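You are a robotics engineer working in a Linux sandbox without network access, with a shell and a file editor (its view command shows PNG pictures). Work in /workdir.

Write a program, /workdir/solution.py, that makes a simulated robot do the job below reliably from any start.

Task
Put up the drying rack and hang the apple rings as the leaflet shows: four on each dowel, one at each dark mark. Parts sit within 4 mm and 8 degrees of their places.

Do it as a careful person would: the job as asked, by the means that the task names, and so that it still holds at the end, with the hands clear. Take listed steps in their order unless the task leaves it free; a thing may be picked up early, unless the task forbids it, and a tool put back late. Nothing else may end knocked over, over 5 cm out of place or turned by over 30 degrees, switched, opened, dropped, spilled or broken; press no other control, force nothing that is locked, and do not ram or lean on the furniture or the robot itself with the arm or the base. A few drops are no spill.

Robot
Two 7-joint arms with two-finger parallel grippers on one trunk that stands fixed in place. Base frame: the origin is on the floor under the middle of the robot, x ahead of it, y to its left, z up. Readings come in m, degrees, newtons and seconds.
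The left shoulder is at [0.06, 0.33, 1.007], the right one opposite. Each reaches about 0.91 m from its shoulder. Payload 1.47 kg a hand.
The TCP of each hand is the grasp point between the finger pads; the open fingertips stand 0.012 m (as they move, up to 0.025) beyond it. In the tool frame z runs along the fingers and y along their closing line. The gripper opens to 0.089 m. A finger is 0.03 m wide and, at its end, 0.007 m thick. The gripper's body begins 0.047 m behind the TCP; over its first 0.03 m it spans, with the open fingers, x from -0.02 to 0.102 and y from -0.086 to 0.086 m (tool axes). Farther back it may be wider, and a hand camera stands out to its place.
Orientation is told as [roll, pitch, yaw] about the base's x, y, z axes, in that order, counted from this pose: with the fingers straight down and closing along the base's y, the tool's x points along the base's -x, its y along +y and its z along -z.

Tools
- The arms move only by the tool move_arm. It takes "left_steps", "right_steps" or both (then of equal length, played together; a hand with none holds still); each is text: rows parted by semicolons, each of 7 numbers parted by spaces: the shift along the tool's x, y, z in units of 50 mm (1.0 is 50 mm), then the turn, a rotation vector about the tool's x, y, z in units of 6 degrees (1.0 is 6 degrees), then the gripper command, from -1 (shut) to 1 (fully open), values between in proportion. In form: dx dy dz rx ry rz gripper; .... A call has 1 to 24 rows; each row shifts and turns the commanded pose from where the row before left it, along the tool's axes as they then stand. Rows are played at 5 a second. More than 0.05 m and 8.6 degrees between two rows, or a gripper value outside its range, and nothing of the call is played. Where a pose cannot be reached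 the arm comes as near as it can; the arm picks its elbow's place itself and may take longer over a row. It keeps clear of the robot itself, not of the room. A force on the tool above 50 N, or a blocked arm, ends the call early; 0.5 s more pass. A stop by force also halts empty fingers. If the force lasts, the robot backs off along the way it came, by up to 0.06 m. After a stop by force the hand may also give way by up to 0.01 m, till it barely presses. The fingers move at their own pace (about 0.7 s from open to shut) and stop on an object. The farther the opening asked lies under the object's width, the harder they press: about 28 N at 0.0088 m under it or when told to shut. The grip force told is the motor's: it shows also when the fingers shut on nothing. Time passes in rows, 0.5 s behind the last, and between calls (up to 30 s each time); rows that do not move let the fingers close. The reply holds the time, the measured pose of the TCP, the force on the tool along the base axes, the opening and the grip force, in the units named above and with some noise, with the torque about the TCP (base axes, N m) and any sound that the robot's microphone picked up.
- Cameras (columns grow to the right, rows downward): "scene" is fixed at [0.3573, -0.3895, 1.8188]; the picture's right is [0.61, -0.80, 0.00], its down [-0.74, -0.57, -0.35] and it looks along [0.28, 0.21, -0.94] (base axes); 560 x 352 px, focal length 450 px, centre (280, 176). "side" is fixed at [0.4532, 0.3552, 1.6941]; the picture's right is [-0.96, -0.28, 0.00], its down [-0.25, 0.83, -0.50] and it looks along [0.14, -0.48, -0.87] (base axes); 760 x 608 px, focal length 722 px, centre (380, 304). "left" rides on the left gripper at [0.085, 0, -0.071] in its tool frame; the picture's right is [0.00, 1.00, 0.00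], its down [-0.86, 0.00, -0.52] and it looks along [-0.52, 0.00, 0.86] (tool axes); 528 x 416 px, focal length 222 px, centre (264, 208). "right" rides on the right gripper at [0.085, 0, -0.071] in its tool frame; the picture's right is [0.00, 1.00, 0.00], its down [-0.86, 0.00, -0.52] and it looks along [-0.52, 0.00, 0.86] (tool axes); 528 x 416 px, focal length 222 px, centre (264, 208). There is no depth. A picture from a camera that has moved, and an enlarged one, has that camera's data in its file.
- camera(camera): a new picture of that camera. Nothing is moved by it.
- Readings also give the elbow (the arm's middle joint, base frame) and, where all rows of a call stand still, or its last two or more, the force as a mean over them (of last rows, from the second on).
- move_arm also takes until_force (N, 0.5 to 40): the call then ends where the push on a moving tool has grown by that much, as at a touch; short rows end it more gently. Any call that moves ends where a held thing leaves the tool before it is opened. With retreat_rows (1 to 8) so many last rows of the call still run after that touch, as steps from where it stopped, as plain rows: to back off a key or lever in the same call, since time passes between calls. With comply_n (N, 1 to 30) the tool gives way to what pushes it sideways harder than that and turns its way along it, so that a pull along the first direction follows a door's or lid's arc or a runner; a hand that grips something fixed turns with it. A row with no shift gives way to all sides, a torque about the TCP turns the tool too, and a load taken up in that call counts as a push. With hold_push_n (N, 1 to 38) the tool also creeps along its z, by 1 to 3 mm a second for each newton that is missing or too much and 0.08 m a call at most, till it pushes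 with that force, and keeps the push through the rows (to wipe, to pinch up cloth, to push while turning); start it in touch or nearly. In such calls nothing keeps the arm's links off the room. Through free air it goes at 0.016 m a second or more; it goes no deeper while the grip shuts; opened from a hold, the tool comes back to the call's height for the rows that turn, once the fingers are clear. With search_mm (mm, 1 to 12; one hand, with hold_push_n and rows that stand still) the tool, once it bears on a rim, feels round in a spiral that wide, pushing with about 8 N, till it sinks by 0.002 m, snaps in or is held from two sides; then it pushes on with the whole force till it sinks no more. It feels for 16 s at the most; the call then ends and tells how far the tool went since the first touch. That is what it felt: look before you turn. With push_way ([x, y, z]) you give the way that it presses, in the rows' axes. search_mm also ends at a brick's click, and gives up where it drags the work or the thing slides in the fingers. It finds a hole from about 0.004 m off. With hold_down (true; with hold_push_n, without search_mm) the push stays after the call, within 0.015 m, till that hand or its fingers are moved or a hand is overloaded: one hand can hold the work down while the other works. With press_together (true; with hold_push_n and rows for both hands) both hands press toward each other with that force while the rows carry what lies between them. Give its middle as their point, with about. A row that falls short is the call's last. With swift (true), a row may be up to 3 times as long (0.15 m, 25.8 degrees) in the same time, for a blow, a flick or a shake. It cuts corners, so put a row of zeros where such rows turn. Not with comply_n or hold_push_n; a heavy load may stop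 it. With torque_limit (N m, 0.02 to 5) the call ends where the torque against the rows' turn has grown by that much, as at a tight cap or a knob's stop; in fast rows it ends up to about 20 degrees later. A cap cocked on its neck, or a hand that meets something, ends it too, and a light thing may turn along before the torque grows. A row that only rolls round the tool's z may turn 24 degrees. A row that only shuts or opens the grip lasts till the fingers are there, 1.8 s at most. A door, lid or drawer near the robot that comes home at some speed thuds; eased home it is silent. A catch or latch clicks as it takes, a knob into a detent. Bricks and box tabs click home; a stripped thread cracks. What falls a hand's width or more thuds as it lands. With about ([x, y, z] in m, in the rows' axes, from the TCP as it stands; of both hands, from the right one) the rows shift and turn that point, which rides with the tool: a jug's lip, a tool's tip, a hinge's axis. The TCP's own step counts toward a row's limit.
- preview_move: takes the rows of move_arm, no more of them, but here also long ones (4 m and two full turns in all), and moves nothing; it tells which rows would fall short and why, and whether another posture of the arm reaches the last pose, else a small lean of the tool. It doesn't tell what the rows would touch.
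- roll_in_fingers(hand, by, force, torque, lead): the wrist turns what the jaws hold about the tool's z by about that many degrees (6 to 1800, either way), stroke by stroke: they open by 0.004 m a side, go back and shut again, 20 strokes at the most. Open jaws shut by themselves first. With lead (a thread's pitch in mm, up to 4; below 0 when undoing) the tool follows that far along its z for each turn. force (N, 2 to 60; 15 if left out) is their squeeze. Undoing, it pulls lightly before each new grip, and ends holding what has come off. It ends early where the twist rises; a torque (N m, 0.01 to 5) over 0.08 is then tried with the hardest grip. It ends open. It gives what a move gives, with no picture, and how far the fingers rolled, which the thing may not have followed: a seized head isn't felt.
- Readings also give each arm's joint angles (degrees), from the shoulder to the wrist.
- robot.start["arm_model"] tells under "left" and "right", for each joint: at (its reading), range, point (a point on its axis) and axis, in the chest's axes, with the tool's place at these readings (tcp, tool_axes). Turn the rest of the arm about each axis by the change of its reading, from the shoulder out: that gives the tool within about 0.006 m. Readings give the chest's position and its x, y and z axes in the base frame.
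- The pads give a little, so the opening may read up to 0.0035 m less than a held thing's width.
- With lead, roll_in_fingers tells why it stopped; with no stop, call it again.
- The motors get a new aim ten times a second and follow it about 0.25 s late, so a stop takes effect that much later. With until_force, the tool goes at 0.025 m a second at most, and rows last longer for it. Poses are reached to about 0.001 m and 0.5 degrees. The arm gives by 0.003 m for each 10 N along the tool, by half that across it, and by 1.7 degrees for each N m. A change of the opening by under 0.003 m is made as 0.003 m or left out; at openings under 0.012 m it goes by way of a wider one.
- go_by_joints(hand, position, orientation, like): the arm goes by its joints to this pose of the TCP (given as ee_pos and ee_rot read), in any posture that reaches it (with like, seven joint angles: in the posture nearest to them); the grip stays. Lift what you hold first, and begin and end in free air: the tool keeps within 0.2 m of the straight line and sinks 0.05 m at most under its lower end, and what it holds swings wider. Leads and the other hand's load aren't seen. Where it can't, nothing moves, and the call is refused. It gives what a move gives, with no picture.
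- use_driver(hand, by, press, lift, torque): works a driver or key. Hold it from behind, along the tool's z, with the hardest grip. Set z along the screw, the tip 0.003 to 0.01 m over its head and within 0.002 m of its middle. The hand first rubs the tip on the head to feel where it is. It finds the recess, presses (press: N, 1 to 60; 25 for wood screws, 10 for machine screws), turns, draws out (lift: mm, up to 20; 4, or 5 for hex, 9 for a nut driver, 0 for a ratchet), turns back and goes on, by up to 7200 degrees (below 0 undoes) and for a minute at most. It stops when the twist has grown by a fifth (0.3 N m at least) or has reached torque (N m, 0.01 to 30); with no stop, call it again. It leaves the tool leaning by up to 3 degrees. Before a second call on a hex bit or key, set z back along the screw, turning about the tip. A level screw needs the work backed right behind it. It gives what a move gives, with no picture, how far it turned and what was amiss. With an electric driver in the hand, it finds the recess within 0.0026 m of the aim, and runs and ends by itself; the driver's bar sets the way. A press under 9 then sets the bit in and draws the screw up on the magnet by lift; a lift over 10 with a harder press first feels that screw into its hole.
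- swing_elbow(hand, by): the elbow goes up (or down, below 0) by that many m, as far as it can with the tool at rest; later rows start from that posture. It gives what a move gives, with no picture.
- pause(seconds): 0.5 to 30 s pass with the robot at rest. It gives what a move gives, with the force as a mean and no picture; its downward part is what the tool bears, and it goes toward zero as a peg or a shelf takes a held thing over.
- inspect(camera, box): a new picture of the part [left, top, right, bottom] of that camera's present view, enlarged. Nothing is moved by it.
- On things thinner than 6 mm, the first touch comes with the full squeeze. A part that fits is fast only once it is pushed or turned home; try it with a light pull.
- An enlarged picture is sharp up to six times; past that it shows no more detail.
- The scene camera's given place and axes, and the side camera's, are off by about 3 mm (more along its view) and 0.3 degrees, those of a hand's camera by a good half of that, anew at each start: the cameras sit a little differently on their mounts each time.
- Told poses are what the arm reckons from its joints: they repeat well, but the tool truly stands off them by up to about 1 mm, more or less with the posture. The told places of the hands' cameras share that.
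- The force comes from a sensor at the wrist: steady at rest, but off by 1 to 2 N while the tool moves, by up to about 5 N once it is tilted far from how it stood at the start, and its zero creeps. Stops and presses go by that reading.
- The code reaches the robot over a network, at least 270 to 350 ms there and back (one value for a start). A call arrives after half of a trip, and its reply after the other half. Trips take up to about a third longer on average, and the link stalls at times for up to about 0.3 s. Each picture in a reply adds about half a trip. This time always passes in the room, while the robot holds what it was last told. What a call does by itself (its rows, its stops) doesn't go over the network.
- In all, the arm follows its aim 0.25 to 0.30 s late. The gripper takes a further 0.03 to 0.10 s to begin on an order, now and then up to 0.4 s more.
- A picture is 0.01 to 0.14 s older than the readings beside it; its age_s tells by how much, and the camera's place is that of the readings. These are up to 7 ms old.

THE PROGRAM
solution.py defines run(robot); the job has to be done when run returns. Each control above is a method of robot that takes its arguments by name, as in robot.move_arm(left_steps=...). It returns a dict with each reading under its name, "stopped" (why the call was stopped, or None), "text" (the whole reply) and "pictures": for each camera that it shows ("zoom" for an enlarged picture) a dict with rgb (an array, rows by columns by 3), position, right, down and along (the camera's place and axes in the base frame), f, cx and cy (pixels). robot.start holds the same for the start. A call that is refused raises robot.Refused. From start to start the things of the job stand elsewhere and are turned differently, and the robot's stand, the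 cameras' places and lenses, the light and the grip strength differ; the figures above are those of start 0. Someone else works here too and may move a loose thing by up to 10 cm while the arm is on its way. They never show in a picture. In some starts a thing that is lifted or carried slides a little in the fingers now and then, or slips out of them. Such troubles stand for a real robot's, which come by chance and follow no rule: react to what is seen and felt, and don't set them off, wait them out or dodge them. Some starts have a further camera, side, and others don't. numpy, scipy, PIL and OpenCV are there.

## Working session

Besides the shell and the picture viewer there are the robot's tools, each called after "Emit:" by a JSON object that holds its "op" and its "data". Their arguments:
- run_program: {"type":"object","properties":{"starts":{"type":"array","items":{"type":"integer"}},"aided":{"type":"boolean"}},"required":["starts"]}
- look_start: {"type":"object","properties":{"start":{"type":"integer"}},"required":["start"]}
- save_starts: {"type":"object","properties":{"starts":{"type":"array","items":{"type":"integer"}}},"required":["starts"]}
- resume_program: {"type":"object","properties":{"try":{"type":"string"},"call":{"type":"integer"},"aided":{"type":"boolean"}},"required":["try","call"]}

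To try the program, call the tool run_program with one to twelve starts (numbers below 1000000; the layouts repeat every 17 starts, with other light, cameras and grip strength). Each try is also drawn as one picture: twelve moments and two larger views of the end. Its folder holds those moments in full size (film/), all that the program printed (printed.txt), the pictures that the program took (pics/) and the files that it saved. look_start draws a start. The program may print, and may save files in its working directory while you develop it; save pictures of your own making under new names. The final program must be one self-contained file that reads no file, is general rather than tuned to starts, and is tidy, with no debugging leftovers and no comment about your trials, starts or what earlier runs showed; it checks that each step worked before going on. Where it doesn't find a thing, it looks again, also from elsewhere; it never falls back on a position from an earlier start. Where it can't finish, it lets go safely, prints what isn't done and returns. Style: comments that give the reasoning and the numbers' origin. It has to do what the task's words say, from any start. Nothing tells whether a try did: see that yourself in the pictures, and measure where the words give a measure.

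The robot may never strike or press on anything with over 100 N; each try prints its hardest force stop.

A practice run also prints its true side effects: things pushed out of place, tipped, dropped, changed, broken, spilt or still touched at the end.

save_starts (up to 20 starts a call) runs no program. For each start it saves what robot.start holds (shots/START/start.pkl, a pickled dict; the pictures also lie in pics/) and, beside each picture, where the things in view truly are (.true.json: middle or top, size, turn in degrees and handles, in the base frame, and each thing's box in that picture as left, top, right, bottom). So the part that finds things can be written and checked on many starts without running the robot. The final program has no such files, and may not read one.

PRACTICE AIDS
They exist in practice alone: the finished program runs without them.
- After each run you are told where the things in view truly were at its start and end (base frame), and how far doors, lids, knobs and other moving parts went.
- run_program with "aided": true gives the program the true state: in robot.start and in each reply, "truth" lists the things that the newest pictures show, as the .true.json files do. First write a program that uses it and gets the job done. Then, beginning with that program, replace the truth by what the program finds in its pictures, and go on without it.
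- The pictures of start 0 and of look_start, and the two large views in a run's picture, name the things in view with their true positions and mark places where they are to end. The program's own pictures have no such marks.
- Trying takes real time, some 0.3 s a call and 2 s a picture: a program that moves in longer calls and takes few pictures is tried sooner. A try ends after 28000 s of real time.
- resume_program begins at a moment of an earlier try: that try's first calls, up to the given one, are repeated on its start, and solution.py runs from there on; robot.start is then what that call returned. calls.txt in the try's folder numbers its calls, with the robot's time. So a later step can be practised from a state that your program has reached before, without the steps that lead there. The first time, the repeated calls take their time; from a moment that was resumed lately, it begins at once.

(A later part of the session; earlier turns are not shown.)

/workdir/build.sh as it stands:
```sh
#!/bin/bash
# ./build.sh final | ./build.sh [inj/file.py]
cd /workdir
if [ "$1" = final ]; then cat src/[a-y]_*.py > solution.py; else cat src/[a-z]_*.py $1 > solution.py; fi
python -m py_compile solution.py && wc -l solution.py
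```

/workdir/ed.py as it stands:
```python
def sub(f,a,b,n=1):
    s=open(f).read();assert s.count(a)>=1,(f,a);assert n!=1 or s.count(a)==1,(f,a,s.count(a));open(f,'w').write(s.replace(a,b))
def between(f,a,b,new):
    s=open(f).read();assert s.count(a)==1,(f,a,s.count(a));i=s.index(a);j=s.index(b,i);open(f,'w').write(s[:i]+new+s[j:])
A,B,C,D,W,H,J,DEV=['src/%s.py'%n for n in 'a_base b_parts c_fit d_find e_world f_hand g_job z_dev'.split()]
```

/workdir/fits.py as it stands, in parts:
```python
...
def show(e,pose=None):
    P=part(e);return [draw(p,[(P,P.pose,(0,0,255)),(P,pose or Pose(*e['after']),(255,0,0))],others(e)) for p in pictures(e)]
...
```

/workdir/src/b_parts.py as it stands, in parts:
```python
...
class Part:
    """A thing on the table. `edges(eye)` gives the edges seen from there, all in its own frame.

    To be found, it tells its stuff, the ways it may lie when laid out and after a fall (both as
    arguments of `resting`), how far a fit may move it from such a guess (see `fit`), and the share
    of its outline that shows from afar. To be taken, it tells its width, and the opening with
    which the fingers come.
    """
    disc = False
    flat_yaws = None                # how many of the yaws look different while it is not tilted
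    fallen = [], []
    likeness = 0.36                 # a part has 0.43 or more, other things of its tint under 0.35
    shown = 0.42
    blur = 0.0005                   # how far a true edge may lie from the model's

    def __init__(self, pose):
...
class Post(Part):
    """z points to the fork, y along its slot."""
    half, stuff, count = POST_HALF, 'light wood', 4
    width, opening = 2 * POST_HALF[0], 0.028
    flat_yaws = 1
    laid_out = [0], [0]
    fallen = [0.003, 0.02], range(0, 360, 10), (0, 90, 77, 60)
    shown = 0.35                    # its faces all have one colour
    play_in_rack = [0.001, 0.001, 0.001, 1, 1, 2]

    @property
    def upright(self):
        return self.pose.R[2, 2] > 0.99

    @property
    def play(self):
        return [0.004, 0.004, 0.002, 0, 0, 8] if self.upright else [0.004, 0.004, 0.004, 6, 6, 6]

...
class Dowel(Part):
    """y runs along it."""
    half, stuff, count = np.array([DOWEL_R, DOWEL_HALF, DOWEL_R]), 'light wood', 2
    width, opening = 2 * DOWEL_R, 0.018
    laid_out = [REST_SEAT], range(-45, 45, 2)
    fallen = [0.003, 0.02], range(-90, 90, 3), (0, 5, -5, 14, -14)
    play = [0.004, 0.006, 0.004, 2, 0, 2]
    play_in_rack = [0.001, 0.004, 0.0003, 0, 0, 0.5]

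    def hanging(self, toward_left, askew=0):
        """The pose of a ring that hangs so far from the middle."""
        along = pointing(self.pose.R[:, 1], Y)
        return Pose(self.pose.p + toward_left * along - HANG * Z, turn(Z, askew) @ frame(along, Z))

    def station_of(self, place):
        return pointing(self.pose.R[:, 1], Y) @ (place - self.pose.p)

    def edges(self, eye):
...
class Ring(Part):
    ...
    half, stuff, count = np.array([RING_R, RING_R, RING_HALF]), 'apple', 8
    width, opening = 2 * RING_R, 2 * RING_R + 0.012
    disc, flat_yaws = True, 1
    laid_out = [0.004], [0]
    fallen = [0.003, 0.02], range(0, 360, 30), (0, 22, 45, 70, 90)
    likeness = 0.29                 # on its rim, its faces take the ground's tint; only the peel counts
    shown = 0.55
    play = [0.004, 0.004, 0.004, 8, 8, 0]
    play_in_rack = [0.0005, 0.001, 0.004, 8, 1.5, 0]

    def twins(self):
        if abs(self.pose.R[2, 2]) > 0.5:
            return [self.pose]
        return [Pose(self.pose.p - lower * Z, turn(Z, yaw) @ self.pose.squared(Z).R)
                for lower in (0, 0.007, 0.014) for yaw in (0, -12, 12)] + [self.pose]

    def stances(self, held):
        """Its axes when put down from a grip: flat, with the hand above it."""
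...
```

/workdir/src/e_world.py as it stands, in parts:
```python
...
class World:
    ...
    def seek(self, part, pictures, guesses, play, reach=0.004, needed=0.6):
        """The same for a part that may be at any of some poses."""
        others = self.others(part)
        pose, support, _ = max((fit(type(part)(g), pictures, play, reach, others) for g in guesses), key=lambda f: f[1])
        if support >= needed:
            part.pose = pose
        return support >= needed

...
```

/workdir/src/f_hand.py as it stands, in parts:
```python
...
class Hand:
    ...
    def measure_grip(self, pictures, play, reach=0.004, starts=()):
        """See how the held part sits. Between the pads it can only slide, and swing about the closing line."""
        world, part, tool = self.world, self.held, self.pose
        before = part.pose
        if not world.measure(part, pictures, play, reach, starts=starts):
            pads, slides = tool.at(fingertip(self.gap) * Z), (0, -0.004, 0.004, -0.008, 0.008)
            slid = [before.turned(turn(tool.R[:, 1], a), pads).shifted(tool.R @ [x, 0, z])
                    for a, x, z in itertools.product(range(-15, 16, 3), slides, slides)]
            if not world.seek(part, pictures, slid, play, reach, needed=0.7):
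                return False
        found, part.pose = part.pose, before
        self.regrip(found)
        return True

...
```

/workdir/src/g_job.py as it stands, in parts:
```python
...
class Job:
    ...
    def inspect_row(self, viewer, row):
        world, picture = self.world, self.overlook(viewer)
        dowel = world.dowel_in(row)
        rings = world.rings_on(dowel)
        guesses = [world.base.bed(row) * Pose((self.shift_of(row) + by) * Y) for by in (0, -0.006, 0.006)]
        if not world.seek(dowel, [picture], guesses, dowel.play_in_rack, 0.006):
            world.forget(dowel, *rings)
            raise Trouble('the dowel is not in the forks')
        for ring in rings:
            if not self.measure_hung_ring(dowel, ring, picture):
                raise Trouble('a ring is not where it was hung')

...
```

```bash
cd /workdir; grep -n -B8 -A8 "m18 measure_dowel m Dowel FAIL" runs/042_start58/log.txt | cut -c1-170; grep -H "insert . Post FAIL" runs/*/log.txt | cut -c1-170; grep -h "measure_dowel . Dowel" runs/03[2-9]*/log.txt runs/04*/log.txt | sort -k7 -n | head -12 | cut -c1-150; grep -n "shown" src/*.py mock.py
```

```text
39-  163   m14 insert m Post ok 0.84 45 moved [0.2 -0.2 -0.5] 1.1 axis [-1.2 -0.1 88.8]
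40-  163   m15 find_base_again m Base ok 0.82 45 moved [0.2 0.6 0.0] 0.1 axis [-1.6 88.4 0.0]
41-  169   guarded False went [0.5 -0.7 -18.5] left [-0.3 0.7 -8.8] dF [-0.2 0.3 0.9] T [4.0 24.0 6.0] J [21.0 27.0 -12.0 120.0 17.0 0.0 -6.0]
42-  173   m16 insert m Post ok 0.76 60 moved [-0.1 -0.4 0.2] 0.4 axis [-0.2 -0.0 89.8]
43-  173 > take_dowel right 1
44-  182   m17 look_closely s Dowel ok 0.90 107 moved [0.5 -0.8 0.9] 0.1 axis [6.3 83.7 -0.0]
45-  187   guarded True went [-0.9 0.0 -22.5] left [0.1 -0.2 0.1] dF [0.5 0.1 0.0] T [-10.0 28.0 8.0]
46-  189   grasp True 0.008 28.2 J [4.0 44.0 -16.0 91.0 -134.0 -46.0 54.0]
47:  203   m18 measure_dowel m Dowel FAIL 0.46 70 moved [-0.1 -1.7 0.8] 0.9 axis [-2.3 87.6 0.5]
48-  203   m19 measure_dowel s Dowel ok 0.70 107 moved [38.8 -6.5 -14.9] 20.7 axis [17.4 70.9 -7.6]
49-  209 > take_ring left -0.063
50-  220   m20 look_closely s Ring ok 0.96 150 moved [-0.1 -0.3 -0.2] 0.0 axis [-0.0 -0.0 90.0]
51-  227   guarded True went [-0.1 0.3 -20.8] left [0.2 -0.3 -0.2] dF [0.0 0.0 -0.2] T [3.0 -5.0 5.0]
52-  228   grasp True 0.0556 6.8 J [27.0 58.0 -5.0 94.0 12.0 -29.0 -2.0]
53-  232 > thread left 1 -0.063
54-  242   m21 sight m Ring ok 0.79 130 moved [0.2 -0.0 -0.0] 0.9 axis [-1.4 86.7 3.0]
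55-  242   m22 tip 0.75 36 moved [2.3 0.1 -0.4]
runs/030_start79/log.txt:  113   m9 insert m Post FAIL 0.59 51 moved [2.4 0.2 0.1] 0.9 err [-0.4 -0.5 19.0] true -87.0 0 axis [-0.9 -0.1 89.1]
runs/030_start79/log.txt:  113   m10 insert s Post FAIL 0.69 50 moved [4.3 0.3 -8.5] 0.8 err [1.4 -0.4 10.3] true -87.0 0 axis [0.9 -0.0 89.1]
runs/036_start112/log.txt:  122   m8 insert m Post FAIL 0.50 55 moved [-0.0 0.2 0.1] 0.3 axis [0.3 -0.1 89.7]
runs/042_start51/log.txt:  352   m29 insert m Post FAIL 0.21 56 moved [1.4 0.9 0.1] 0.9 axis [0.5 -0.2 89.4]
  203   m18 measure_dowel m Dowel FAIL 0.46 70 moved [-0.1 -1.7 0.8] 0.9 axis [-2.3 87.6 0.5]
 1166   m61 measure_dowel m Dowel ok 0.64 121 moved [-0.2 -0.0 0.4] 0.2 axis [-2.0 88.0 0.0]
  828   m85 measure_dowel m Dowel ok 0.67 103 moved [0.7 -0.2 -1.2] 0.7 axis [-3.0 87.0 -0.2]
  317   m26 measure_dowel m Dowel ok 0.68 144 moved [4.3 0.4 -2.4] 0.6 axis [-5.2 84.7 0.4]
  402   m36 measure_dowel m Dowel ok 0.68 111 moved [-0.4 0.2 0.6] 0.3 axis [-3.0 87.0 -0.1]
  840   m97 measure_dowel m Dowel ok 0.68 121 moved [-0.1 -0.0 0.2] 0.3 axis [0.2 89.7 -0.1]
  358   m31 measure_dowel m Dowel ok 0.69 127 moved [0.1 0.1 -0.9] 0.4 axis [-3.6 86.4 0.7]
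  714   m83 measure_dowel m Dowel ok 0.69 126 moved [-0.6 0.1 -0.5] 0.6 axis [5.8 84.1 1.0]
  840   m90 measure_dowel m Dowel ok 0.69 118 moved [0.4 -0.1 -0.4] 1.1 axis [-1.4 88.4 0.7]
  203   m19 measure_dowel s Dowel ok 0.70 107 moved [38.8 -6.5 -14.9] 20.7 axis [17.4 70.9 -7.6]
  252   m23 measure_dowel m Dowel ok 0.70 149 moved [0.6 0.0 0.6] 0.2 axis [-0.7 89.1 0.6]
  310   m26 measure_dowel m Dowel ok 0.70 148 moved [1.5 0.1 -1.9] 0.8 axis [-4.0 86.0 0.3]
src/b_parts.py:94:    shown = 0.42
src/b_parts.py:153:    shown = 0.35                    # its faces all have one colour
src/b_parts.py:261:    shown = 0.55
src/e_world.py:160:        if self.base and not self.measure_base(pictures, Base.play, 0.1, Base.shown):
src/e_world.py:166:                if support < 0.8 * thing.shown or norm(pose.p - thing.pose.p) > 0.008:
src/e_world.py:182:                needed = kind.shown + 0.12 * min(2, sum(norm(guess.p - place) < 0.008 for place in self.belied))
src/e_world.py:193:            return self.add(kind, [picture], guesses, kind.play_in_rack, kind.shown + 0.1)
src/g_job.py:709:                self.find_base_again(picture, 0.02, 0.6 if self.world.is_complete() else Base.shown)
```

```bash
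cd /workdir && python - <<'EOF'
from ed import *
sub(B, """    of its outline that shows from afar. To be taken, it tells its width, and the opening with
    which the fingers come.
""", """    of its outline that shows from afar; the last two also for its place in the rack. To be taken,
    it tells its width, and the opening with which the fingers come.
""")
sub(B, """    play_in_rack = [0.001, 0.001, 0.001, 1, 1, 2]
""", """    play_in_rack, shown_in_rack = [0.001, 0.001, 0.001, 1, 1, 2], 0.45
""")
sub(B, """    play_in_rack = [0.001, 0.004, 0.0003, 0, 0, 0.5]
""", """    play_in_rack = [0.001, 0.004, 0.0003, 0, 0, 0.5]
    shown_in_rack = 0.35            # rings and shadows leave 0.43 of it; the empty forks score 0.13
""")
sub(B, """    play_in_rack = [0.0005, 0.001, 0.004, 8, 1.5, 0]
""", """    play_in_rack, shown_in_rack = [0.0005, 0.001, 0.004, 8, 1.5, 0], 0.65
""")
sub(W, "kind.play_in_rack, kind.shown + 0.1)", "kind.play_in_rack, kind.shown_in_rack)")
sub(J, "if not world.seek(dowel, [picture], guesses, dowel.play_in_rack, 0.006):", "if not world.seek(dowel, [picture], guesses, dowel.play_in_rack, 0.006, dowel.shown_in_rack):")
sub(H, """            if not world.seek(part, pictures, slid, play, reach, needed=0.7):
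""", """            # Of the best among so many guesses more is asked, but a dowel in a shadow has no more to show.
            if not world.seek(part, pictures, slid, play, reach, needed=0.55 if type(part) is Dowel else 0.7):
""")
EOF
./build.sh && cat mockall.sh && (time NOISE=1 ./mockall.sh) 2>&1 | tail -25
```

```text
2378 solution.py
#!/bin/bash
cd /workdir; (timeout 550 python -u ${M:-mock.py} 0 1 2 3 4 5 6 7 8 > pics/m_a.txt 2>&1 & timeout 550 python -u ${M:-mock.py} 9 10 11 12 13 14 15 16 > pics/m_b.txt 2>&1; wait); cat pics/m_a.txt pics/m_b.txt | cut -c1-200 | grep -v "^  " | grep .
0 cpu 47 sim 644 calls 305 swingfail 0 rise [] noway 1 MOCK 0 elb [381, 446] fetch 0 highx 737 735 ok
1 cpu 38 sim 795 calls 367 swingfail 2 rise [] noway 0 MOCK 0 elb [445, 389] fetch 0 highx 735 530 ok
2 cpu 33 sim 863 calls 404 swingfail 0 rise [] noway 0 MOCK 0 elb [374, 366] fetch 0 highx 730 728 ok
3 cpu 45 sim 703 calls 332 swingfail 0 rise [] noway 0 MOCK 0 elb [406, 453] fetch 0 highx 727 751 675 ok
4 cpu 36 sim 694 calls 318 swingfail 1 rise [] noway 0 MOCK 0 elb [405, 396] fetch 0 highx 731 738 ok
5 cpu 48 sim 710 calls 323 swingfail 1 rise [] noway 0 MOCK 0 elb [439, 419] fetch 0 highx 745 643 752 676 ok
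6 cpu 39 sim 727 calls 343 swingfail 1 rise [] noway 0 MOCK 0 elb [347, 452] fetch 0 highx 727 744 668 ok
7 cpu 40 sim 586 calls 274 swingfail 0 rise [] noway 0 MOCK 0 elb [353, 479] fetch 0 highx 732 739 ok
8 cpu 38 sim 670 calls 305 swingfail 2 rise [] noway 0 MOCK 0 elb [452, 412] fetch 0 highx 721 735 ok
9 cpu 34 sim 668 calls 307 swingfail 0 rise [] noway 0 MOCK 0 elb [454, 391] fetch 0 highx 724 731 ok
10 cpu 39 sim 783 calls 370 swingfail 0 rise [] noway 0 MOCK 0 elb [383, 487] fetch 0 highx 745 670 724 ok
11 cpu 39 sim 855 calls 402 swingfail 0 rise [] noway 0 MOCK 0 elb [370, 407] fetch 0 highx 741 665 754 679 ok
12 cpu 44 sim 749 calls 346 swingfail 0 rise [] noway 0 MOCK 0 elb [380, 443] fetch 0 highx 754 679 658 ok
13 cpu 31 sim 689 calls 319 swingfail 0 rise [] noway 0 MOCK 0 elb [346, 418] fetch 0 highx 723 733 ok
14 cpu 42 sim 703 calls 322 swingfail 0 rise [] noway 0 MOCK 0 elb [404, 370] fetch 0 highx 756 646 758 656 ok
15 cpu 52 sim 751 calls 348 swingfail 1 rise [] noway 0 MOCK 0 elb [346, 458] fetch 0 highx 722 752 677 ok
16 cpu 39 sim 593 calls 276 swingfail 0 rise [] noway 0 MOCK 0 elb [360, 476] fetch 0 highx 729 729 ok

real	6m5.006s
user	9m56.228s
sys	0m0.621s
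```

Emit:
{"op": "run_program", "data": {"starts": [51,58,127,128,129,130,131,132,133,134,135,136], "aided": false}}

```text
start 51: the program ran to its end; ended at 844 s after 495 calls; force stops 0; side effects: none; picture: runs/045_start51/film.png
truly, at the start (base frame, m): drying rack base middle [0.724, -0.151, 0.76], turned -91.0 degrees; forked post middle [0.556, 0.164, 0.793], turned -115.0 degrees; forked post middle [0.563, 0.091, 0.793], turned -80.0 degrees; forked post middle [0.573, -0.338, 0.793], turned -98.0 degrees; forked post middle [0.554, -0.383, 0.793], turned -68.0 degrees; wooden dowel middle [0.564, -0.121, 0.768], turned -87.0 degrees; apple ring middle [0.646, 0.199, 0.76], turned -86.0 degrees; apple ring middle [0.643, 0.067, 0.76], turned -61.0 degrees; apple ring middle [0.814, 0.162, 0.758], turned -103.0 degrees; apple ring middle [0.756, 0.072, 0.76], turned -90.0 degrees; wooden dowel middle [0.608, -0.119, 0.768], turned -87.0 degrees; apple ring middle [0.644, -0.404, 0.76], turned -86.0 degrees; apple ring middle [0.627, -0.545, 0.759], turned 53.0 degrees; apple ring middle [0.75, -0.375, 0.76], turned 108.0 degrees; apple ring middle [0.731, -0.515, 0.76], turned 143.0 degrees; dowel rest middle [0.586, -0.12, 0.759], turned -87.0 degrees
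truly, at the end (base frame, m): drying rack base middle [0.724, -0.155, 0.76], turned -90.0 degrees; forked post middle [0.686, -0.05, 0.798], turned -90.0 degrees; forked post middle [0.761, -0.049, 0.798], turned -90.0 degrees; forked post middle [0.686, -0.259, 0.798], turned -90.0 degrees; forked post middle [0.762, -0.259, 0.798], turned -89.0 degrees; wooden dowel middle [0.686, -0.156, 0.833], turned -90.0 degrees; apple ring middle [0.762, -0.093, 0.827], turned 0.0 degrees; apple ring middle [0.762, -0.176, 0.827], turned 0.0 degrees; apple ring middle [0.762, -0.135, 0.827], turned 0.0 degrees; apple ring middle [0.762, -0.219, 0.827], turned -2.0 degrees; wooden dowel middle [0.762, -0.155, 0.833], turned -90.0 degrees; apple ring middle [0.685, -0.133, 0.827], turned -180.0 degrees; apple ring middle [0.686, -0.219, 0.827], turned 0.0 degrees; apple ring middle [0.685, -0.093, 0.827], turned 0.0 degrees; apple ring middle [0.685, -0.176, 0.827], turned 0.0 degrees; small blue board middle [0.692, -0.445, 0.753], turned -86.0 degrees
truly, parts that move: white tart box lid flap turns from 90 (shut) to 0 (open) degrees: 0 at the start, 0 to 0 on the way, 0 at the end

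start 58: the program ran to its end; ended at 947 s after 571 calls; force stops 0; side effects: none; picture: runs/045_start58/film.png
truly, at the start (base frame, m): drying rack base middle [0.723, -0.147, 0.76], turned -88.0 degrees; forked post middle [0.521, 0.075, 0.793], turned -85.0 degrees; forked post middle [0.562, 0.027, 0.793], turned -72.0 degrees; forked post middle [0.545, -0.313, 0.793], turned -107.0 degrees; forked post middle [0.536, -0.436, 0.793], turned -103.0 degrees; wooden dowel middle [0.556, -0.156, 0.768], turned -96.0 degrees; apple ring middle [0.637, 0.154, 0.76], turned 12.0 degrees; apple ring middle [0.648, 0.063, 0.76], turned 4.0 degrees; apple ring middle [0.716, 0.185, 0.76], turned -10.0 degrees; apple ring middle [0.775, 0.073, 0.76], turned 82.0 degrees; wooden dowel middle [0.6, -0.161, 0.768], turned -96.0 degrees; apple ring middle [0.643, -0.37, 0.76], turned 106.0 degrees; apple ring middle [0.624, -0.496, 0.76], turned 135.0 degrees; apple ring middle [0.76, -0.39, 0.76], turned -22.0 degrees; apple ring middle [0.78, -0.528, 0.759], turned 135.0 degrees; white tart box right lid wing middle [0.572, 0.506, 0.751], turned to 0.0 degrees (shut 90.0, open 0.0)
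truly, at the end (base frame, m): drying rack base middle [0.721, -0.151, 0.76], turned -89.0 degrees; forked post middle [0.681, -0.046, 0.798], turned -89.0 degrees; forked post middle [0.757, -0.045, 0.798], turned -89.0 degrees; forked post middle [0.761, -0.255, 0.798], turned -89.0 degrees; forked post middle [0.685, -0.256, 0.798], turned -89.0 degrees; wooden dowel middle [0.683, -0.152, 0.833], turned -89.0 degrees; apple ring middle [0.758, -0.129, 0.827], turned -179.0 degrees; apple ring middle [0.759, -0.171, 0.827], turned 1.0 degrees; apple ring middle [0.759, -0.088, 0.827], turned -1.0 degrees; apple ring middle [0.76, -0.213, 0.827], turned -179.0 degrees; wooden dowel middle [0.759, -0.15, 0.833], turned -89.0 degrees; apple ring middle [0.683, -0.13, 0.827], turned 1.0 degrees; apple ring middle [0.682, -0.172, 0.827], turned 1.0 degrees; apple ring middle [0.683, -0.089, 0.827], turned -177.0 degrees; apple ring middle [0.683, -0.214, 0.827], turned 1.0 degrees; small blue board middle [0.693, -0.437, 0.753], turned -85.0 degrees
truly, parts that move: white tart box right lid wing turns from 90 (shut) to 0 (open) degrees: 0 at the start, 0 to 0 on the way, 0 at the end; white tart box lid flap turns from 90 (shut) to 0 (open) degrees: 0 at the start, 0 to 0 on the way, 0 at the end
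  170 TROUBLE the post does not go in @ attempt step set_post insert
  916 TROUBLE the base is not where it was @ true_row inspect_row overlook find_base_again

start 127: the program ran to its end; ended at 799 s after 462 calls; force stops 0; side effects: none; picture: runs/045_start127/film.png
truly, at the start (base frame, m): drying rack base middle [0.717, -0.043, 0.76], turned -86.0 degrees; forked post middle [0.523, 0.173, 0.793], turned -82.0 degrees; forked post middle [0.576, 0.131, 0.793], turned -69.0 degrees; forked post middle [0.555, -0.203, 0.793], turned -75.0 degrees; forked post middle [0.586, -0.376, 0.793], turned -113.0 degrees; wooden dowel middle [0.543, -0.036, 0.768], turned -101.0 degrees; apple ring middle [0.63, 0.235, 0.76], turned -179.0 degrees; apple ring middle [0.64, 0.158, 0.76], turned -100.0 degrees; apple ring middle [0.764, 0.251, 0.76], turned -87.0 degrees; apple ring middle [0.769, 0.162, 0.76], turned -87.0 degrees; wooden dowel middle [0.586, -0.044, 0.768], turned -101.0 degrees; apple ring middle [0.622, -0.265, 0.759], turned 94.0 degrees; apple ring middle [0.639, -0.461, 0.754], turned 70.0 degrees; apple ring middle [0.788, -0.237, 0.76], turned 29.0 degrees; apple ring middle [0.74, -0.46, 0.754], turned 165.0 degrees; white tart box right lid wing middle [0.572, 0.606, 0.751], turned to 0.0 degrees (shut 90.0, open 0.0)
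truly, at the end (base frame, m): drying rack base middle [0.717, -0.043, 0.76], turned -86.0 degrees; forked post middle [0.672, 0.059, 0.799], turned -86.0 degrees; forked post middle [0.748, 0.064, 0.798], turned -86.0 degrees; forked post middle [0.762, -0.145, 0.798], turned -86.0 degrees; forked post middle [0.686, -0.15, 0.799], turned -86.0 degrees; wooden dowel middle [0.68, -0.046, 0.833], turned -86.0 degrees; apple ring middle [0.75, 0.023, 0.827], turned 4.0 degrees; apple ring middle [0.756, -0.061, 0.827], turned 4.0 degrees; apple ring middle [0.754, -0.019, 0.827], turned 4.0 degrees; apple ring middle [0.758, -0.103, 0.827], turned 4.0 degrees; wooden dowel middle [0.754, -0.039, 0.833], turned -86.0 degrees; apple ring middle [0.678, -0.026, 0.827], turned 2.0 degrees; apple ring middle [0.684, -0.109, 0.827], turned 5.0 degrees; apple ring middle [0.675, 0.017, 0.827], turned 4.0 degrees; apple ring middle [0.682, -0.067, 0.827], turned -175.0 degrees; small blue board middle [0.717, -0.3, 0.753], turned -90.0 degrees
truly, parts that move: white tart box right lid wing turns from 90 (shut) to 0 (open) degrees: 0 at the start, 0 to 0 on the way, 0 at the end

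start 128: the program ran to its end; ended at 731 s after 423 calls; force stops 0; side effects: none; picture: runs/045_start128/film.png
truly, at the start (base frame, m): drying rack base middle [0.717, -0.038, 0.76], turned -88.0 degrees; forked post middle [0.586, 0.186, 0.793], turned -68.0 degrees; forked post middle [0.536, 0.081, 0.793], turned -77.0 degrees; forked post middle [0.553, -0.27, 0.793], turned -76.0 degrees; forked post middle [0.553, -0.345, 0.793], turned -82.0 degrees; wooden dowel middle [0.551, -0.095, 0.768], turned -79.0 degrees; apple ring middle [0.581, 0.335, 0.754], turned -66.0 degrees; apple ring middle [0.664, 0.181, 0.76], turned -88.0 degrees; apple ring middle [0.733, 0.317, 0.76], turned -103.0 degrees; apple ring middle [0.753, 0.185, 0.76], turned -88.0 degrees; wooden dowel middle [0.594, -0.087, 0.768], turned -79.0 degrees; apple ring middle [0.646, -0.295, 0.76], turned -83.0 degrees; apple ring middle [0.624, -0.422, 0.76], turned 154.0 degrees; apple ring middle [0.734, -0.284, 0.76], turned -83.0 degrees; apple ring middle [0.893, -0.354, 0.754], turned 161.0 degrees; dowel rest middle [0.572, -0.091, 0.759], turned -79.0 degrees
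truly, at the end (base frame, m): drying rack base middle [0.717, -0.038, 0.76], turned -88.0 degrees; forked post middle [0.676, 0.066, 0.799], turned -88.0 degrees; forked post middle [0.752, 0.069, 0.799], turned -88.0 degrees; forked post middle [0.758, -0.142, 0.799], turned -88.0 degrees; forked post middle [0.682, -0.146, 0.799], turned -88.0 degrees; wooden dowel middle [0.678, -0.039, 0.833], turned -88.0 degrees; apple ring middle [0.753, 0.025, 0.827], turned 2.0 degrees; apple ring middle [0.758, -0.101, 0.827], turned 2.0 degrees; apple ring middle [0.755, -0.017, 0.827], turned 2.0 degrees; apple ring middle [0.756, -0.059, 0.827], turned 0.0 degrees; wooden dowel middle [0.755, -0.037, 0.833], turned -88.0 degrees; apple ring middle [0.678, -0.019, 0.827], turned -176.0 degrees; apple ring middle [0.679, -0.06, 0.827], turned 4.0 degrees; apple ring middle [0.677, 0.024, 0.827], turned -178.0 degrees; apple ring middle [0.68, -0.102, 0.827], turned 2.0 degrees; small blue board middle [0.695, -0.334, 0.753], turned -83.0 degrees

start 129: the program ran to its end; ended at 840 s after 487 calls; force stops 0; side effects: none; picture: runs/045_start129/film.png
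truly, at the start (base frame, m): drying rack base middle [0.723, -0.157, 0.76], turned -96.0 degrees; forked post middle [0.534, 0.102, 0.793], turned -56.0 degrees; forked post middle [0.542, 0.028, 0.793], turned -82.0 degrees; forked post middle [0.526, -0.375, 0.793], turned -75.0 degrees; forked post middle [0.572, -0.34, 0.793], turned -106.0 degrees; wooden dowel middle [0.534, -0.146, 0.768], turned -86.0 degrees; apple ring middle [0.661, 0.201, 0.759], turned 105.0 degrees; apple ring middle [0.635, 0.099, 0.76], turned -42.0 degrees; apple ring middle [0.803, 0.207, 0.758], turned 51.0 degrees; apple ring middle [0.784, 0.068, 0.76], turned 174.0 degrees; wooden dowel middle [0.578, -0.142, 0.768], turned -86.0 degrees; apple ring middle [0.638, -0.41, 0.76], turned -19.0 degrees; apple ring middle [0.617, -0.537, 0.76], turned 99.0 degrees; apple ring middle [0.739, -0.405, 0.76], turned -93.0 degrees; apple ring middle [0.767, -0.492, 0.76], turned 2.0 degrees; dowel rest middle [0.556, -0.144, 0.759], turned -86.0 degrees
truly, at the end (base frame, m): drying rack base middle [0.723, -0.157, 0.76], turned -96.0 degrees; forked post middle [0.696, -0.049, 0.798], turned -96.0 degrees; forked post middle [0.772, -0.056, 0.798], turned -96.0 degrees; forked post middle [0.751, -0.266, 0.798], turned -96.0 degrees; forked post middle [0.675, -0.258, 0.799], turned -96.0 degrees; wooden dowel middle [0.686, -0.153, 0.833], turned -96.0 degrees; apple ring middle [0.768, -0.099, 0.827], turned 174.0 degrees; apple ring middle [0.759, -0.183, 0.827], turned -6.0 degrees; apple ring middle [0.763, -0.14, 0.827], turned 174.0 degrees; apple ring middle [0.755, -0.224, 0.827], turned 175.0 degrees; wooden dowel middle [0.762, -0.162, 0.833], turned -96.0 degrees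; apple ring middle [0.688, -0.131, 0.827], turned 174.0 degrees; apple ring middle [0.68, -0.215, 0.827], turned -5.0 degrees; apple ring middle [0.692, -0.09, 0.827], turned 175.0 degrees; apple ring middle [0.683, -0.174, 0.827], turned -5.0 degrees; small blue board middle [0.692, -0.447, 0.753], turned -93.0 degrees
truly, parts that move: white tart box lid flap turns from 90 (shut) to 0 (open) degrees: 0 at the start, 0 to 0 on the way, 0 at the end

start 130: the program ran to its end; ended at 914 s after 528 calls; force stops 0; side effects: none; picture: runs/045_start130/film.png
truly, at the start (base frame, m): drying rack base middle [0.737, -0.052, 0.76], turned -86.0 degrees; forked post middle [0.562, 0.198, 0.793], turned -51.0 degrees; forked post middle [0.56, 0.14, 0.793], turned -93.0 degrees; forked post middle [0.595, -0.19, 0.793], turned -91.0 degrees; forked post middle [0.533, -0.343, 0.793], turned -121.0 degrees; wooden dowel middle [0.55, -0.019, 0.768], turned -99.0 degrees; apple ring middle [0.66, 0.258, 0.76], turned -94.0 degrees; apple ring middle [0.654, 0.169, 0.76], turned -94.0 degrees; apple ring middle [0.883, 0.264, 0.754], turned -82.0 degrees; apple ring middle [0.747, 0.147, 0.76], turned 151.0 degrees; wooden dowel middle [0.594, -0.026, 0.768], turned -99.0 degrees; apple ring middle [0.639, -0.261, 0.76], turned -147.0 degrees; apple ring middle [0.634, -0.431, 0.754], turned -60.0 degrees; apple ring middle [0.754, -0.24, 0.76], turned 68.0 degrees; apple ring middle [0.777, -0.375, 0.76], turned 83.0 degrees; white tart box right lid wing middle [0.572, 0.606, 0.751], turned to 0.0 degrees (shut 90.0, open 0.0)
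truly, at the end (base frame, m): drying rack base middle [0.737, -0.052, 0.76], turned -87.0 degrees; forked post middle [0.693, 0.051, 0.798], turned -87.0 degrees; forked post middle [0.769, 0.055, 0.798], turned -86.0 degrees; forked post middle [0.781, -0.154, 0.798], turned -86.0 degrees; forked post middle [0.706, -0.16, 0.799], turned -87.0 degrees; wooden dowel middle [0.7, -0.055, 0.833], turned -87.0 degrees; apple ring middle [0.774, -0.028, 0.827], turned 4.0 degrees; apple ring middle [0.777, -0.072, 0.827], turned 4.0 degrees; apple ring middle [0.77, 0.013, 0.827], turned 4.0 degrees; apple ring middle [0.778, -0.112, 0.827], turned -176.0 degrees; wooden dowel middle [0.775, -0.05, 0.833], turned -86.0 degrees; apple ring middle [0.699, -0.034, 0.827], turned -177.0 degrees; apple ring middle [0.704, -0.116, 0.827], turned -176.0 degrees; apple ring middle [0.697, 0.008, 0.827], turned 3.0 degrees; apple ring middle [0.702, -0.074, 0.827], turned 3.0 degrees; small blue board middle [0.702, 0.211, 0.753], turned -94.0 degrees
truly, parts that move: white tart box right lid wing turns from 90 (shut) to 0 (open) degrees: 0 at the start, 0 to 0 on the way, 0 at the end
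  309 TROUBLE the ring does not hang where it should @ step work_on_row thread look_at_hung_ring
  757 TROUBLE a hand lost what it held @ travel go_low move check

start 131: the program ran to its end; ended at 713 s after 410 calls; force stops 0; side effects: none; picture: runs/045_start131/film.png
truly, at the start (base frame, m): drying rack base middle [0.725, -0.156, 0.76], turned -100.0 degrees; forked post middle [0.568, 0.111, 0.793], turned -82.0 degrees; forked post middle [0.54, 0.058, 0.793], turned -95.0 degrees; forked post middle [0.571, -0.296, 0.793], turned -80.0 degrees; forked post middle [0.559, -0.367, 0.793], turned -109.0 degrees; wooden dowel middle [0.55, -0.138, 0.768], turned -92.0 degrees; apple ring middle [0.646, 0.215, 0.76], turned 101.0 degrees; apple ring middle [0.64, 0.127, 0.76], turned 69.0 degrees; apple ring middle [0.809, 0.177, 0.76], turned 43.0 degrees; apple ring middle [0.733, 0.073, 0.76], turned -109.0 degrees; wooden dowel middle [0.594, -0.139, 0.768], turned -92.0 degrees; apple ring middle [0.649, -0.426, 0.76], turned -143.0 degrees; apple ring middle [0.612, -0.516, 0.759], turned 155.0 degrees; apple ring middle [0.905, -0.399, 0.754], turned 115.0 degrees; apple ring middle [0.735, -0.547, 0.758], turned 88.0 degrees; dowel rest middle [0.572, -0.139, 0.759], turned -92.0 degrees
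truly, at the end (base frame, m): drying rack base middle [0.725, -0.156, 0.76], turned -100.0 degrees; forked post middle [0.706, -0.046, 0.798], turned -100.0 degrees; forked post middle [0.781, -0.058, 0.799], turned -100.0 degrees; forked post middle [0.745, -0.266, 0.798], turned -100.0 degrees; forked post middle [0.67, -0.253, 0.798], turned -100.0 degrees; wooden dowel middle [0.688, -0.15, 0.833], turned -100.0 degrees; apple ring middle [0.773, -0.101, 0.827], turned 170.0 degrees; apple ring middle [0.766, -0.142, 0.827], turned 172.0 degrees; apple ring middle [0.76, -0.183, 0.827], turned 170.0 degrees; apple ring middle [0.752, -0.226, 0.827], turned -10.0 degrees; wooden dowel middle [0.763, -0.163, 0.833], turned -100.0 degrees; apple ring middle [0.699, -0.089, 0.827], turned 170.0 degrees; apple ring middle [0.691, -0.13, 0.827], turned 170.0 degrees; apple ring middle [0.678, -0.213, 0.827], turned -8.0 degrees; apple ring middle [0.684, -0.171, 0.827], turned -10.0 degrees; small blue board middle [0.708, -0.433, 0.753], turned -95.0 degrees
truly, parts that move: white tart box lid flap turns from 90 (shut) to 0 (open) degrees: 0 at the start, 0 to 0 on the way, 0 at the end

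start 132: the program ran to its end; ended at 729 s after 421 calls; force stops 0; side effects: none; picture: runs/045_start132/film.png
truly, at the start (base frame, m): drying rack base middle [0.716, -0.06, 0.76], turned -87.0 degrees; forked post middle [0.532, 0.208, 0.793], turned -71.0 degrees; forked post middle [0.529, 0.147, 0.793], turned -96.0 degrees; forked post middle [0.592, -0.179, 0.793], turned -100.0 degrees; forked post middle [0.55, -0.332, 0.793], turned -97.0 degrees; wooden dowel middle [0.535, -0.024, 0.768], turned -91.0 degrees; apple ring middle [0.66, 0.274, 0.76], turned -101.0 degrees; apple ring middle [0.668, 0.166, 0.76], turned -124.0 degrees; apple ring middle [0.764, 0.247, 0.76], turned -106.0 degrees; apple ring middle [0.753, 0.134, 0.76], turned -127.0 degrees; wooden dowel middle [0.579, -0.025, 0.768], turned -91.0 degrees; apple ring middle [0.633, -0.244, 0.76], turned -11.0 degrees; apple ring middle [0.634, -0.422, 0.754], turned -30.0 degrees; apple ring middle [0.783, -0.326, 0.76], turned 169.0 degrees; apple ring middle [0.773, -0.454, 0.754], turned -69.0 degrees; white tart box right back ear middle [0.562, 0.708, 0.751], turned to 0.0 degrees (shut 90.0, open 0.0)
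truly, at the end (base frame, m): drying rack base middle [0.716, -0.06, 0.76], turned -87.0 degrees; forked post middle [0.674, 0.043, 0.799], turned -87.0 degrees; forked post middle [0.75, 0.046, 0.798], turned -87.0 degrees; forked post middle [0.759, -0.163, 0.798], turned -87.0 degrees; forked post middle [0.683, -0.166, 0.799], turned -87.0 degrees; wooden dowel middle [0.678, -0.061, 0.833], turned -87.0 degrees; apple ring middle [0.752, 0.005, 0.827], turned 1.0 degrees; apple ring middle [0.758, -0.121, 0.827], turned 1.0 degrees; apple ring middle [0.753, -0.037, 0.827], turned 3.0 degrees; apple ring middle [0.756, -0.079, 0.827], turned 3.0 degrees; wooden dowel middle [0.754, -0.057, 0.833], turned -87.0 degrees; apple ring middle [0.677, -0.04, 0.827], turned -178.0 degrees; apple ring middle [0.681, -0.124, 0.827], turned -177.0 degrees; apple ring middle [0.675, 0.003, 0.827], turned 0.0 degrees; apple ring middle [0.679, -0.082, 0.827], turned -177.0 degrees; small blue board middle [0.709, 0.217, 0.753], turned -106.0 degrees
truly, parts that move: white tart box right back ear turns from 90 (shut) to 0 (open) degrees: 0 at the start, 0 to 0 on the way, 0 at the end

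start 133: the program ran to its end; ended at 743 s after 466 calls; force stops 0; side effects: none; picture: runs/045_start133/film.png
truly, at the start (base frame, m): drying rack base middle [0.745, -0.007, 0.76], turned -89.0 degrees; forked post middle [0.546, 0.312, 0.793], turned -109.0 degrees; forked post middle [0.567, 0.242, 0.793], turned -53.0 degrees; forked post middle [0.588, -0.205, 0.793], turned -53.0 degrees; forked post middle [0.558, -0.289, 0.793], turned -68.0 degrees; wooden dowel middle [0.561, 0.006, 0.768], turned -86.0 degrees; apple ring middle [0.612, 0.364, 0.76], turned -172.0 degrees; apple ring middle [0.657, 0.219, 0.76], turned 1.0 degrees; apple ring middle [0.766, 0.327, 0.76], turned 44.0 degrees; apple ring middle [0.765, 0.223, 0.76], turned 104.0 degrees; wooden dowel middle [0.604, 0.009, 0.768], turned -86.0 degrees; apple ring middle [0.69, -0.211, 0.76], turned -99.0 degrees; apple ring middle [0.676, -0.299, 0.76], turned -99.0 degrees; apple ring middle [0.778, -0.225, 0.76], turned -99.0 degrees; apple ring middle [0.775, -0.381, 0.758], turned 112.0 degrees; dowel rest middle [0.582, 0.008, 0.759], turned -86.0 degrees
truly, at the end (base frame, m): drying rack base middle [0.745, -0.008, 0.76], turned -89.0 degrees; forked post middle [0.705, 0.096, 0.798], turned -89.0 degrees; forked post middle [0.782, 0.097, 0.799], turned -89.0 degrees; forked post middle [0.784, -0.113, 0.798], turned -89.0 degrees; forked post middle [0.708, -0.114, 0.798], turned -89.0 degrees; wooden dowel middle [0.707, -0.01, 0.833], turned -89.0 degrees; apple ring middle [0.782, 0.052, 0.827], turned -179.0 degrees; apple ring middle [0.783, -0.031, 0.827], turned 1.0 degrees; apple ring middle [0.781, 0.011, 0.827], turned 177.0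 degrees; apple ring middle [0.783, -0.072, 0.827], turned -180.0 degrees; wooden dowel middle [0.782, -0.009, 0.833], turned -89.0 degrees; apple ring middle [0.708, 0.011, 0.827], turned -178.0 degrees; apple ring middle [0.708, -0.03, 0.827], turned -179.0 degrees; apple ring middle [0.707, 0.053, 0.827], turned -178.0 degrees; apple ring middle [0.708, -0.072, 0.827], turned 0.0 degrees; small blue board middle [0.693, 0.294, 0.753], turned -89.0 degrees

start 134: the program ran to its end; ended at 810 s after 475 calls; force stops 0; side effects: none; picture: runs/045_start134/film.png
truly, at the start (base frame, m): drying rack base middle [0.725, -0.144, 0.76], turned -82.0 degrees; forked post middle [0.571, 0.112, 0.793], turned -69.0 degrees; forked post middle [0.523, 0.043, 0.793], turned -83.0 degrees; forked post middle [0.563, -0.372, 0.793], turned -113.0 degrees; forked post middle [0.555, -0.287, 0.793], turned -99.0 degrees; wooden dowel middle [0.537, -0.121, 0.768], turned -90.0 degrees; apple ring middle [0.658, 0.192, 0.76], turned -58.0 degrees; apple ring middle [0.649, 0.077, 0.76], turned -91.0 degrees; apple ring middle [0.852, 0.191, 0.754], turned 85.0 degrees; apple ring middle [0.745, 0.067, 0.76], turned -2.0 degrees; wooden dowel middle [0.581, -0.121, 0.768], turned -90.0 degrees; apple ring middle [0.658, -0.404, 0.76], turned -1.0 degrees; apple ring middle [0.696, -0.571, 0.754], turned 26.0 degrees; apple ring middle [0.78, -0.351, 0.76], turned -75.0 degrees; apple ring middle [0.869, -0.449, 0.754], turned -71.0 degrees; dowel rest middle [0.559, -0.121, 0.759], turned -90.0 degrees
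truly, at the end (base frame, m): drying rack base middle [0.725, -0.144, 0.76], turned -82.0 degrees; forked post middle [0.672, -0.045, 0.798], turned -82.0 degrees; forked post middle [0.747, -0.035, 0.798], turned -82.0 degrees; forked post middle [0.702, -0.253, 0.798], turned -82.0 degrees; forked post middle [0.777, -0.242, 0.798], turned -82.0 degrees; wooden dowel middle [0.688, -0.149, 0.833], turned -82.0 degrees; apple ring middle [0.76, -0.117, 0.827], turned 8.0 degrees; apple ring middle [0.771, -0.201, 0.827], turned 8.0 degrees; apple ring middle [0.754, -0.075, 0.827], turned -172.0 degrees; apple ring middle [0.766, -0.159, 0.827], turned 8.0 degrees; wooden dowel middle [0.763, -0.138, 0.833], turned -82.0 degrees; apple ring middle [0.684, -0.128, 0.827], turned 6.0 degrees; apple ring middle [0.696, -0.213, 0.827], turned 8.0 degrees; apple ring middle [0.678, -0.087, 0.827], turned -170.0 degrees; apple ring middle [0.69, -0.17, 0.827], turned -170.0 degrees; small blue board middle [0.704, -0.404, 0.753], turned -98.0 degrees
truly, parts that move: white tart box lid flap turns from 90 (shut) to 0 (open) degrees: 0 at the start, 0 to 0 on the way, 0 at the end
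  558 TROUBLE a hand lost what it held @ sight go_low move check

start 135: the program ran to its end; ended at 1063 s after 466 calls; force stops 0; side effects: none; picture: runs/045_start135/film.png
truly, at the start (base frame, m): drying rack base middle [0.718, -0.15, 0.76], turned -90.0 degrees; forked post middle [0.534, 0.143, 0.793], turned -107.0 degrees; forked post middle [0.526, 0.052, 0.793], turned -110.0 degrees; forked post middle [0.536, -0.363, 0.793], turned -105.0 degrees; forked post middle [0.547, -0.439, 0.793], turned -76.0 degrees; wooden dowel middle [0.549, -0.171, 0.768], turned -90.0 degrees; apple ring middle [0.628, 0.191, 0.76], turned 11.0 degrees; apple ring middle [0.651, 0.09, 0.76], turned -100.0 degrees; apple ring middle [0.768, 0.222, 0.758], turned -42.0 degrees; apple ring middle [0.738, 0.074, 0.76], turned -100.0 degrees; wooden dowel middle [0.593, -0.171, 0.768], turned -90.0 degrees; apple ring middle [0.651, -0.384, 0.76], turned -85.0 degrees; apple ring middle [0.656, -0.5, 0.76], turned -156.0 degrees; apple ring middle [0.755, -0.366, 0.76], turned 41.0 degrees; apple ring middle [0.878, -0.369, 0.754], turned 92.0 degrees; door middle [-0.05, -0.722, 0.999], turned to 0.0 degrees (shut 0.0, open 100.0)
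truly, at the end (base frame, m): drying rack base middle [0.717, -0.15, 0.76], turned -91.0 degrees; forked post middle [0.68, -0.045, 0.798], turned -91.0 degrees; forked post middle [0.757, -0.046, 0.798], turned -91.0 degrees; forked post middle [0.754, -0.256, 0.798], turned -90.0 degrees; forked post middle [0.678, -0.255, 0.798], turned -91.0 degrees; wooden dowel middle [0.549, -0.171, 0.768], turned -90.0 degrees; apple ring middle [0.755, -0.146, 0.827], turned 173.0 degrees; apple ring middle [0.754, -0.188, 0.827], turned -5.0 degrees; apple ring middle [0.832, -0.068, 0.778], turned 103.0 degrees; apple ring middle [0.755, -0.229, 0.827], turned -1.0 degrees; wooden dowel middle [0.755, -0.168, 0.833], turned -91.0 degrees; apple ring middle [0.651, -0.384, 0.76], turned -85.0 degrees; apple ring middle [0.656, -0.5, 0.76], turned -156.0 degrees; apple ring middle [0.755, -0.366, 0.76], turned 41.0 degrees; apple ring middle [0.878, -0.369, 0.754], turned 92.0 degrees; small blue board middle [0.699, -0.425, 0.753], turned -85.0 degrees
truly, parts that move: door turns from 0 (shut) to 100 (open) degrees: 0 at the start, 0 to 0 on the way, 0 at the end; white tart box lid flap turns from 90 (shut) to 0 (open) degrees: 0 at the start, 0 to 0 on the way, 0 at the end
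ring give_up
  822 TROUBLE no ring can be taken @ step work_on_row take_ring give_up
  928 TROUBLE no ring can be taken @ step work_on_row take_ring give_up
 1032 TROUBLE no ring can be taken @ step work_on_row take_ring give_up
not done: the far dowel lacks rings; the near dowel is not in its forks

start 136: the program ran to its end; ended at 954 s after 545 calls; force stops 0; side effects: none; picture: runs/045_start136/film.png
truly, at the start (base frame, m): drying rack base middle [0.724, -0.151, 0.76], turned -91.0 degrees; forked post middle [0.556, 0.164, 0.793], turned -115.0 degrees; forked post middle [0.563, 0.091, 0.793], turned -80.0 degrees; forked post middle [0.573, -0.338, 0.793], turned -98.0 degrees; forked post middle [0.554, -0.383, 0.793], turned -68.0 degrees; wooden dowel middle [0.564, -0.121, 0.768], turned -87.0 degrees; apple ring middle [0.646, 0.199, 0.76], turned -86.0 degrees; apple ring middle [0.643, 0.067, 0.76], turned -61.0 degrees; apple ring middle [0.814, 0.162, 0.758], turned -103.0 degrees; apple ring middle [0.756, 0.072, 0.76], turned -90.0 degrees; wooden dowel middle [0.608, -0.119, 0.768], turned -87.0 degrees; apple ring middle [0.644, -0.404, 0.76], turned -86.0 degrees; apple ring middle [0.627, -0.545, 0.759], turned 53.0 degrees; apple ring middle [0.75, -0.375, 0.76], turned 108.0 degrees; apple ring middle [0.731, -0.515, 0.76], turned 143.0 degrees; dowel rest middle [0.586, -0.12, 0.759], turned -87.0 degrees
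truly, at the end (base frame, m): drying rack base middle [0.725, -0.15, 0.76], turned -90.0 degrees; forked post middle [0.687, -0.045, 0.798], turned -90.0 degrees; forked post middle [0.763, -0.046, 0.798], turned -90.0 degrees; forked post middle [0.686, -0.255, 0.798], turned -90.0 degrees; forked post middle [0.762, -0.256, 0.798], turned -90.0 degrees; wooden dowel middle [0.687, -0.15, 0.833], turned -90.0 degrees; apple ring middle [0.762, -0.086, 0.827], turned 0.0 degrees; apple ring middle [0.764, -0.171, 0.827], turned -1.0 degrees; apple ring middle [0.763, -0.129, 0.827], turned 0.0 degrees; apple ring middle [0.763, -0.213, 0.827], turned 0.0 degrees; wooden dowel middle [0.763, -0.151, 0.833], turned -90.0 degrees; apple ring middle [0.686, -0.128, 0.827], turned 180.0 degrees; apple ring middle [0.686, -0.212, 0.827], turned 0.0 degrees; apple ring middle [0.687, -0.086, 0.827], turned 1.0 degrees; apple ring middle [0.686, -0.171, 0.827], turned 0.0 degrees; small blue board middle [0.692, -0.445, 0.753], turned -86.0 degrees
truly, parts that move: white tart box lid flap turns from 90 (shut) to 0 (open) degrees: 0 at the start, 0 to 0 on the way, 0 at the end
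  758 TROUBLE a hand lost what it held @ work_on_row thread move check
```

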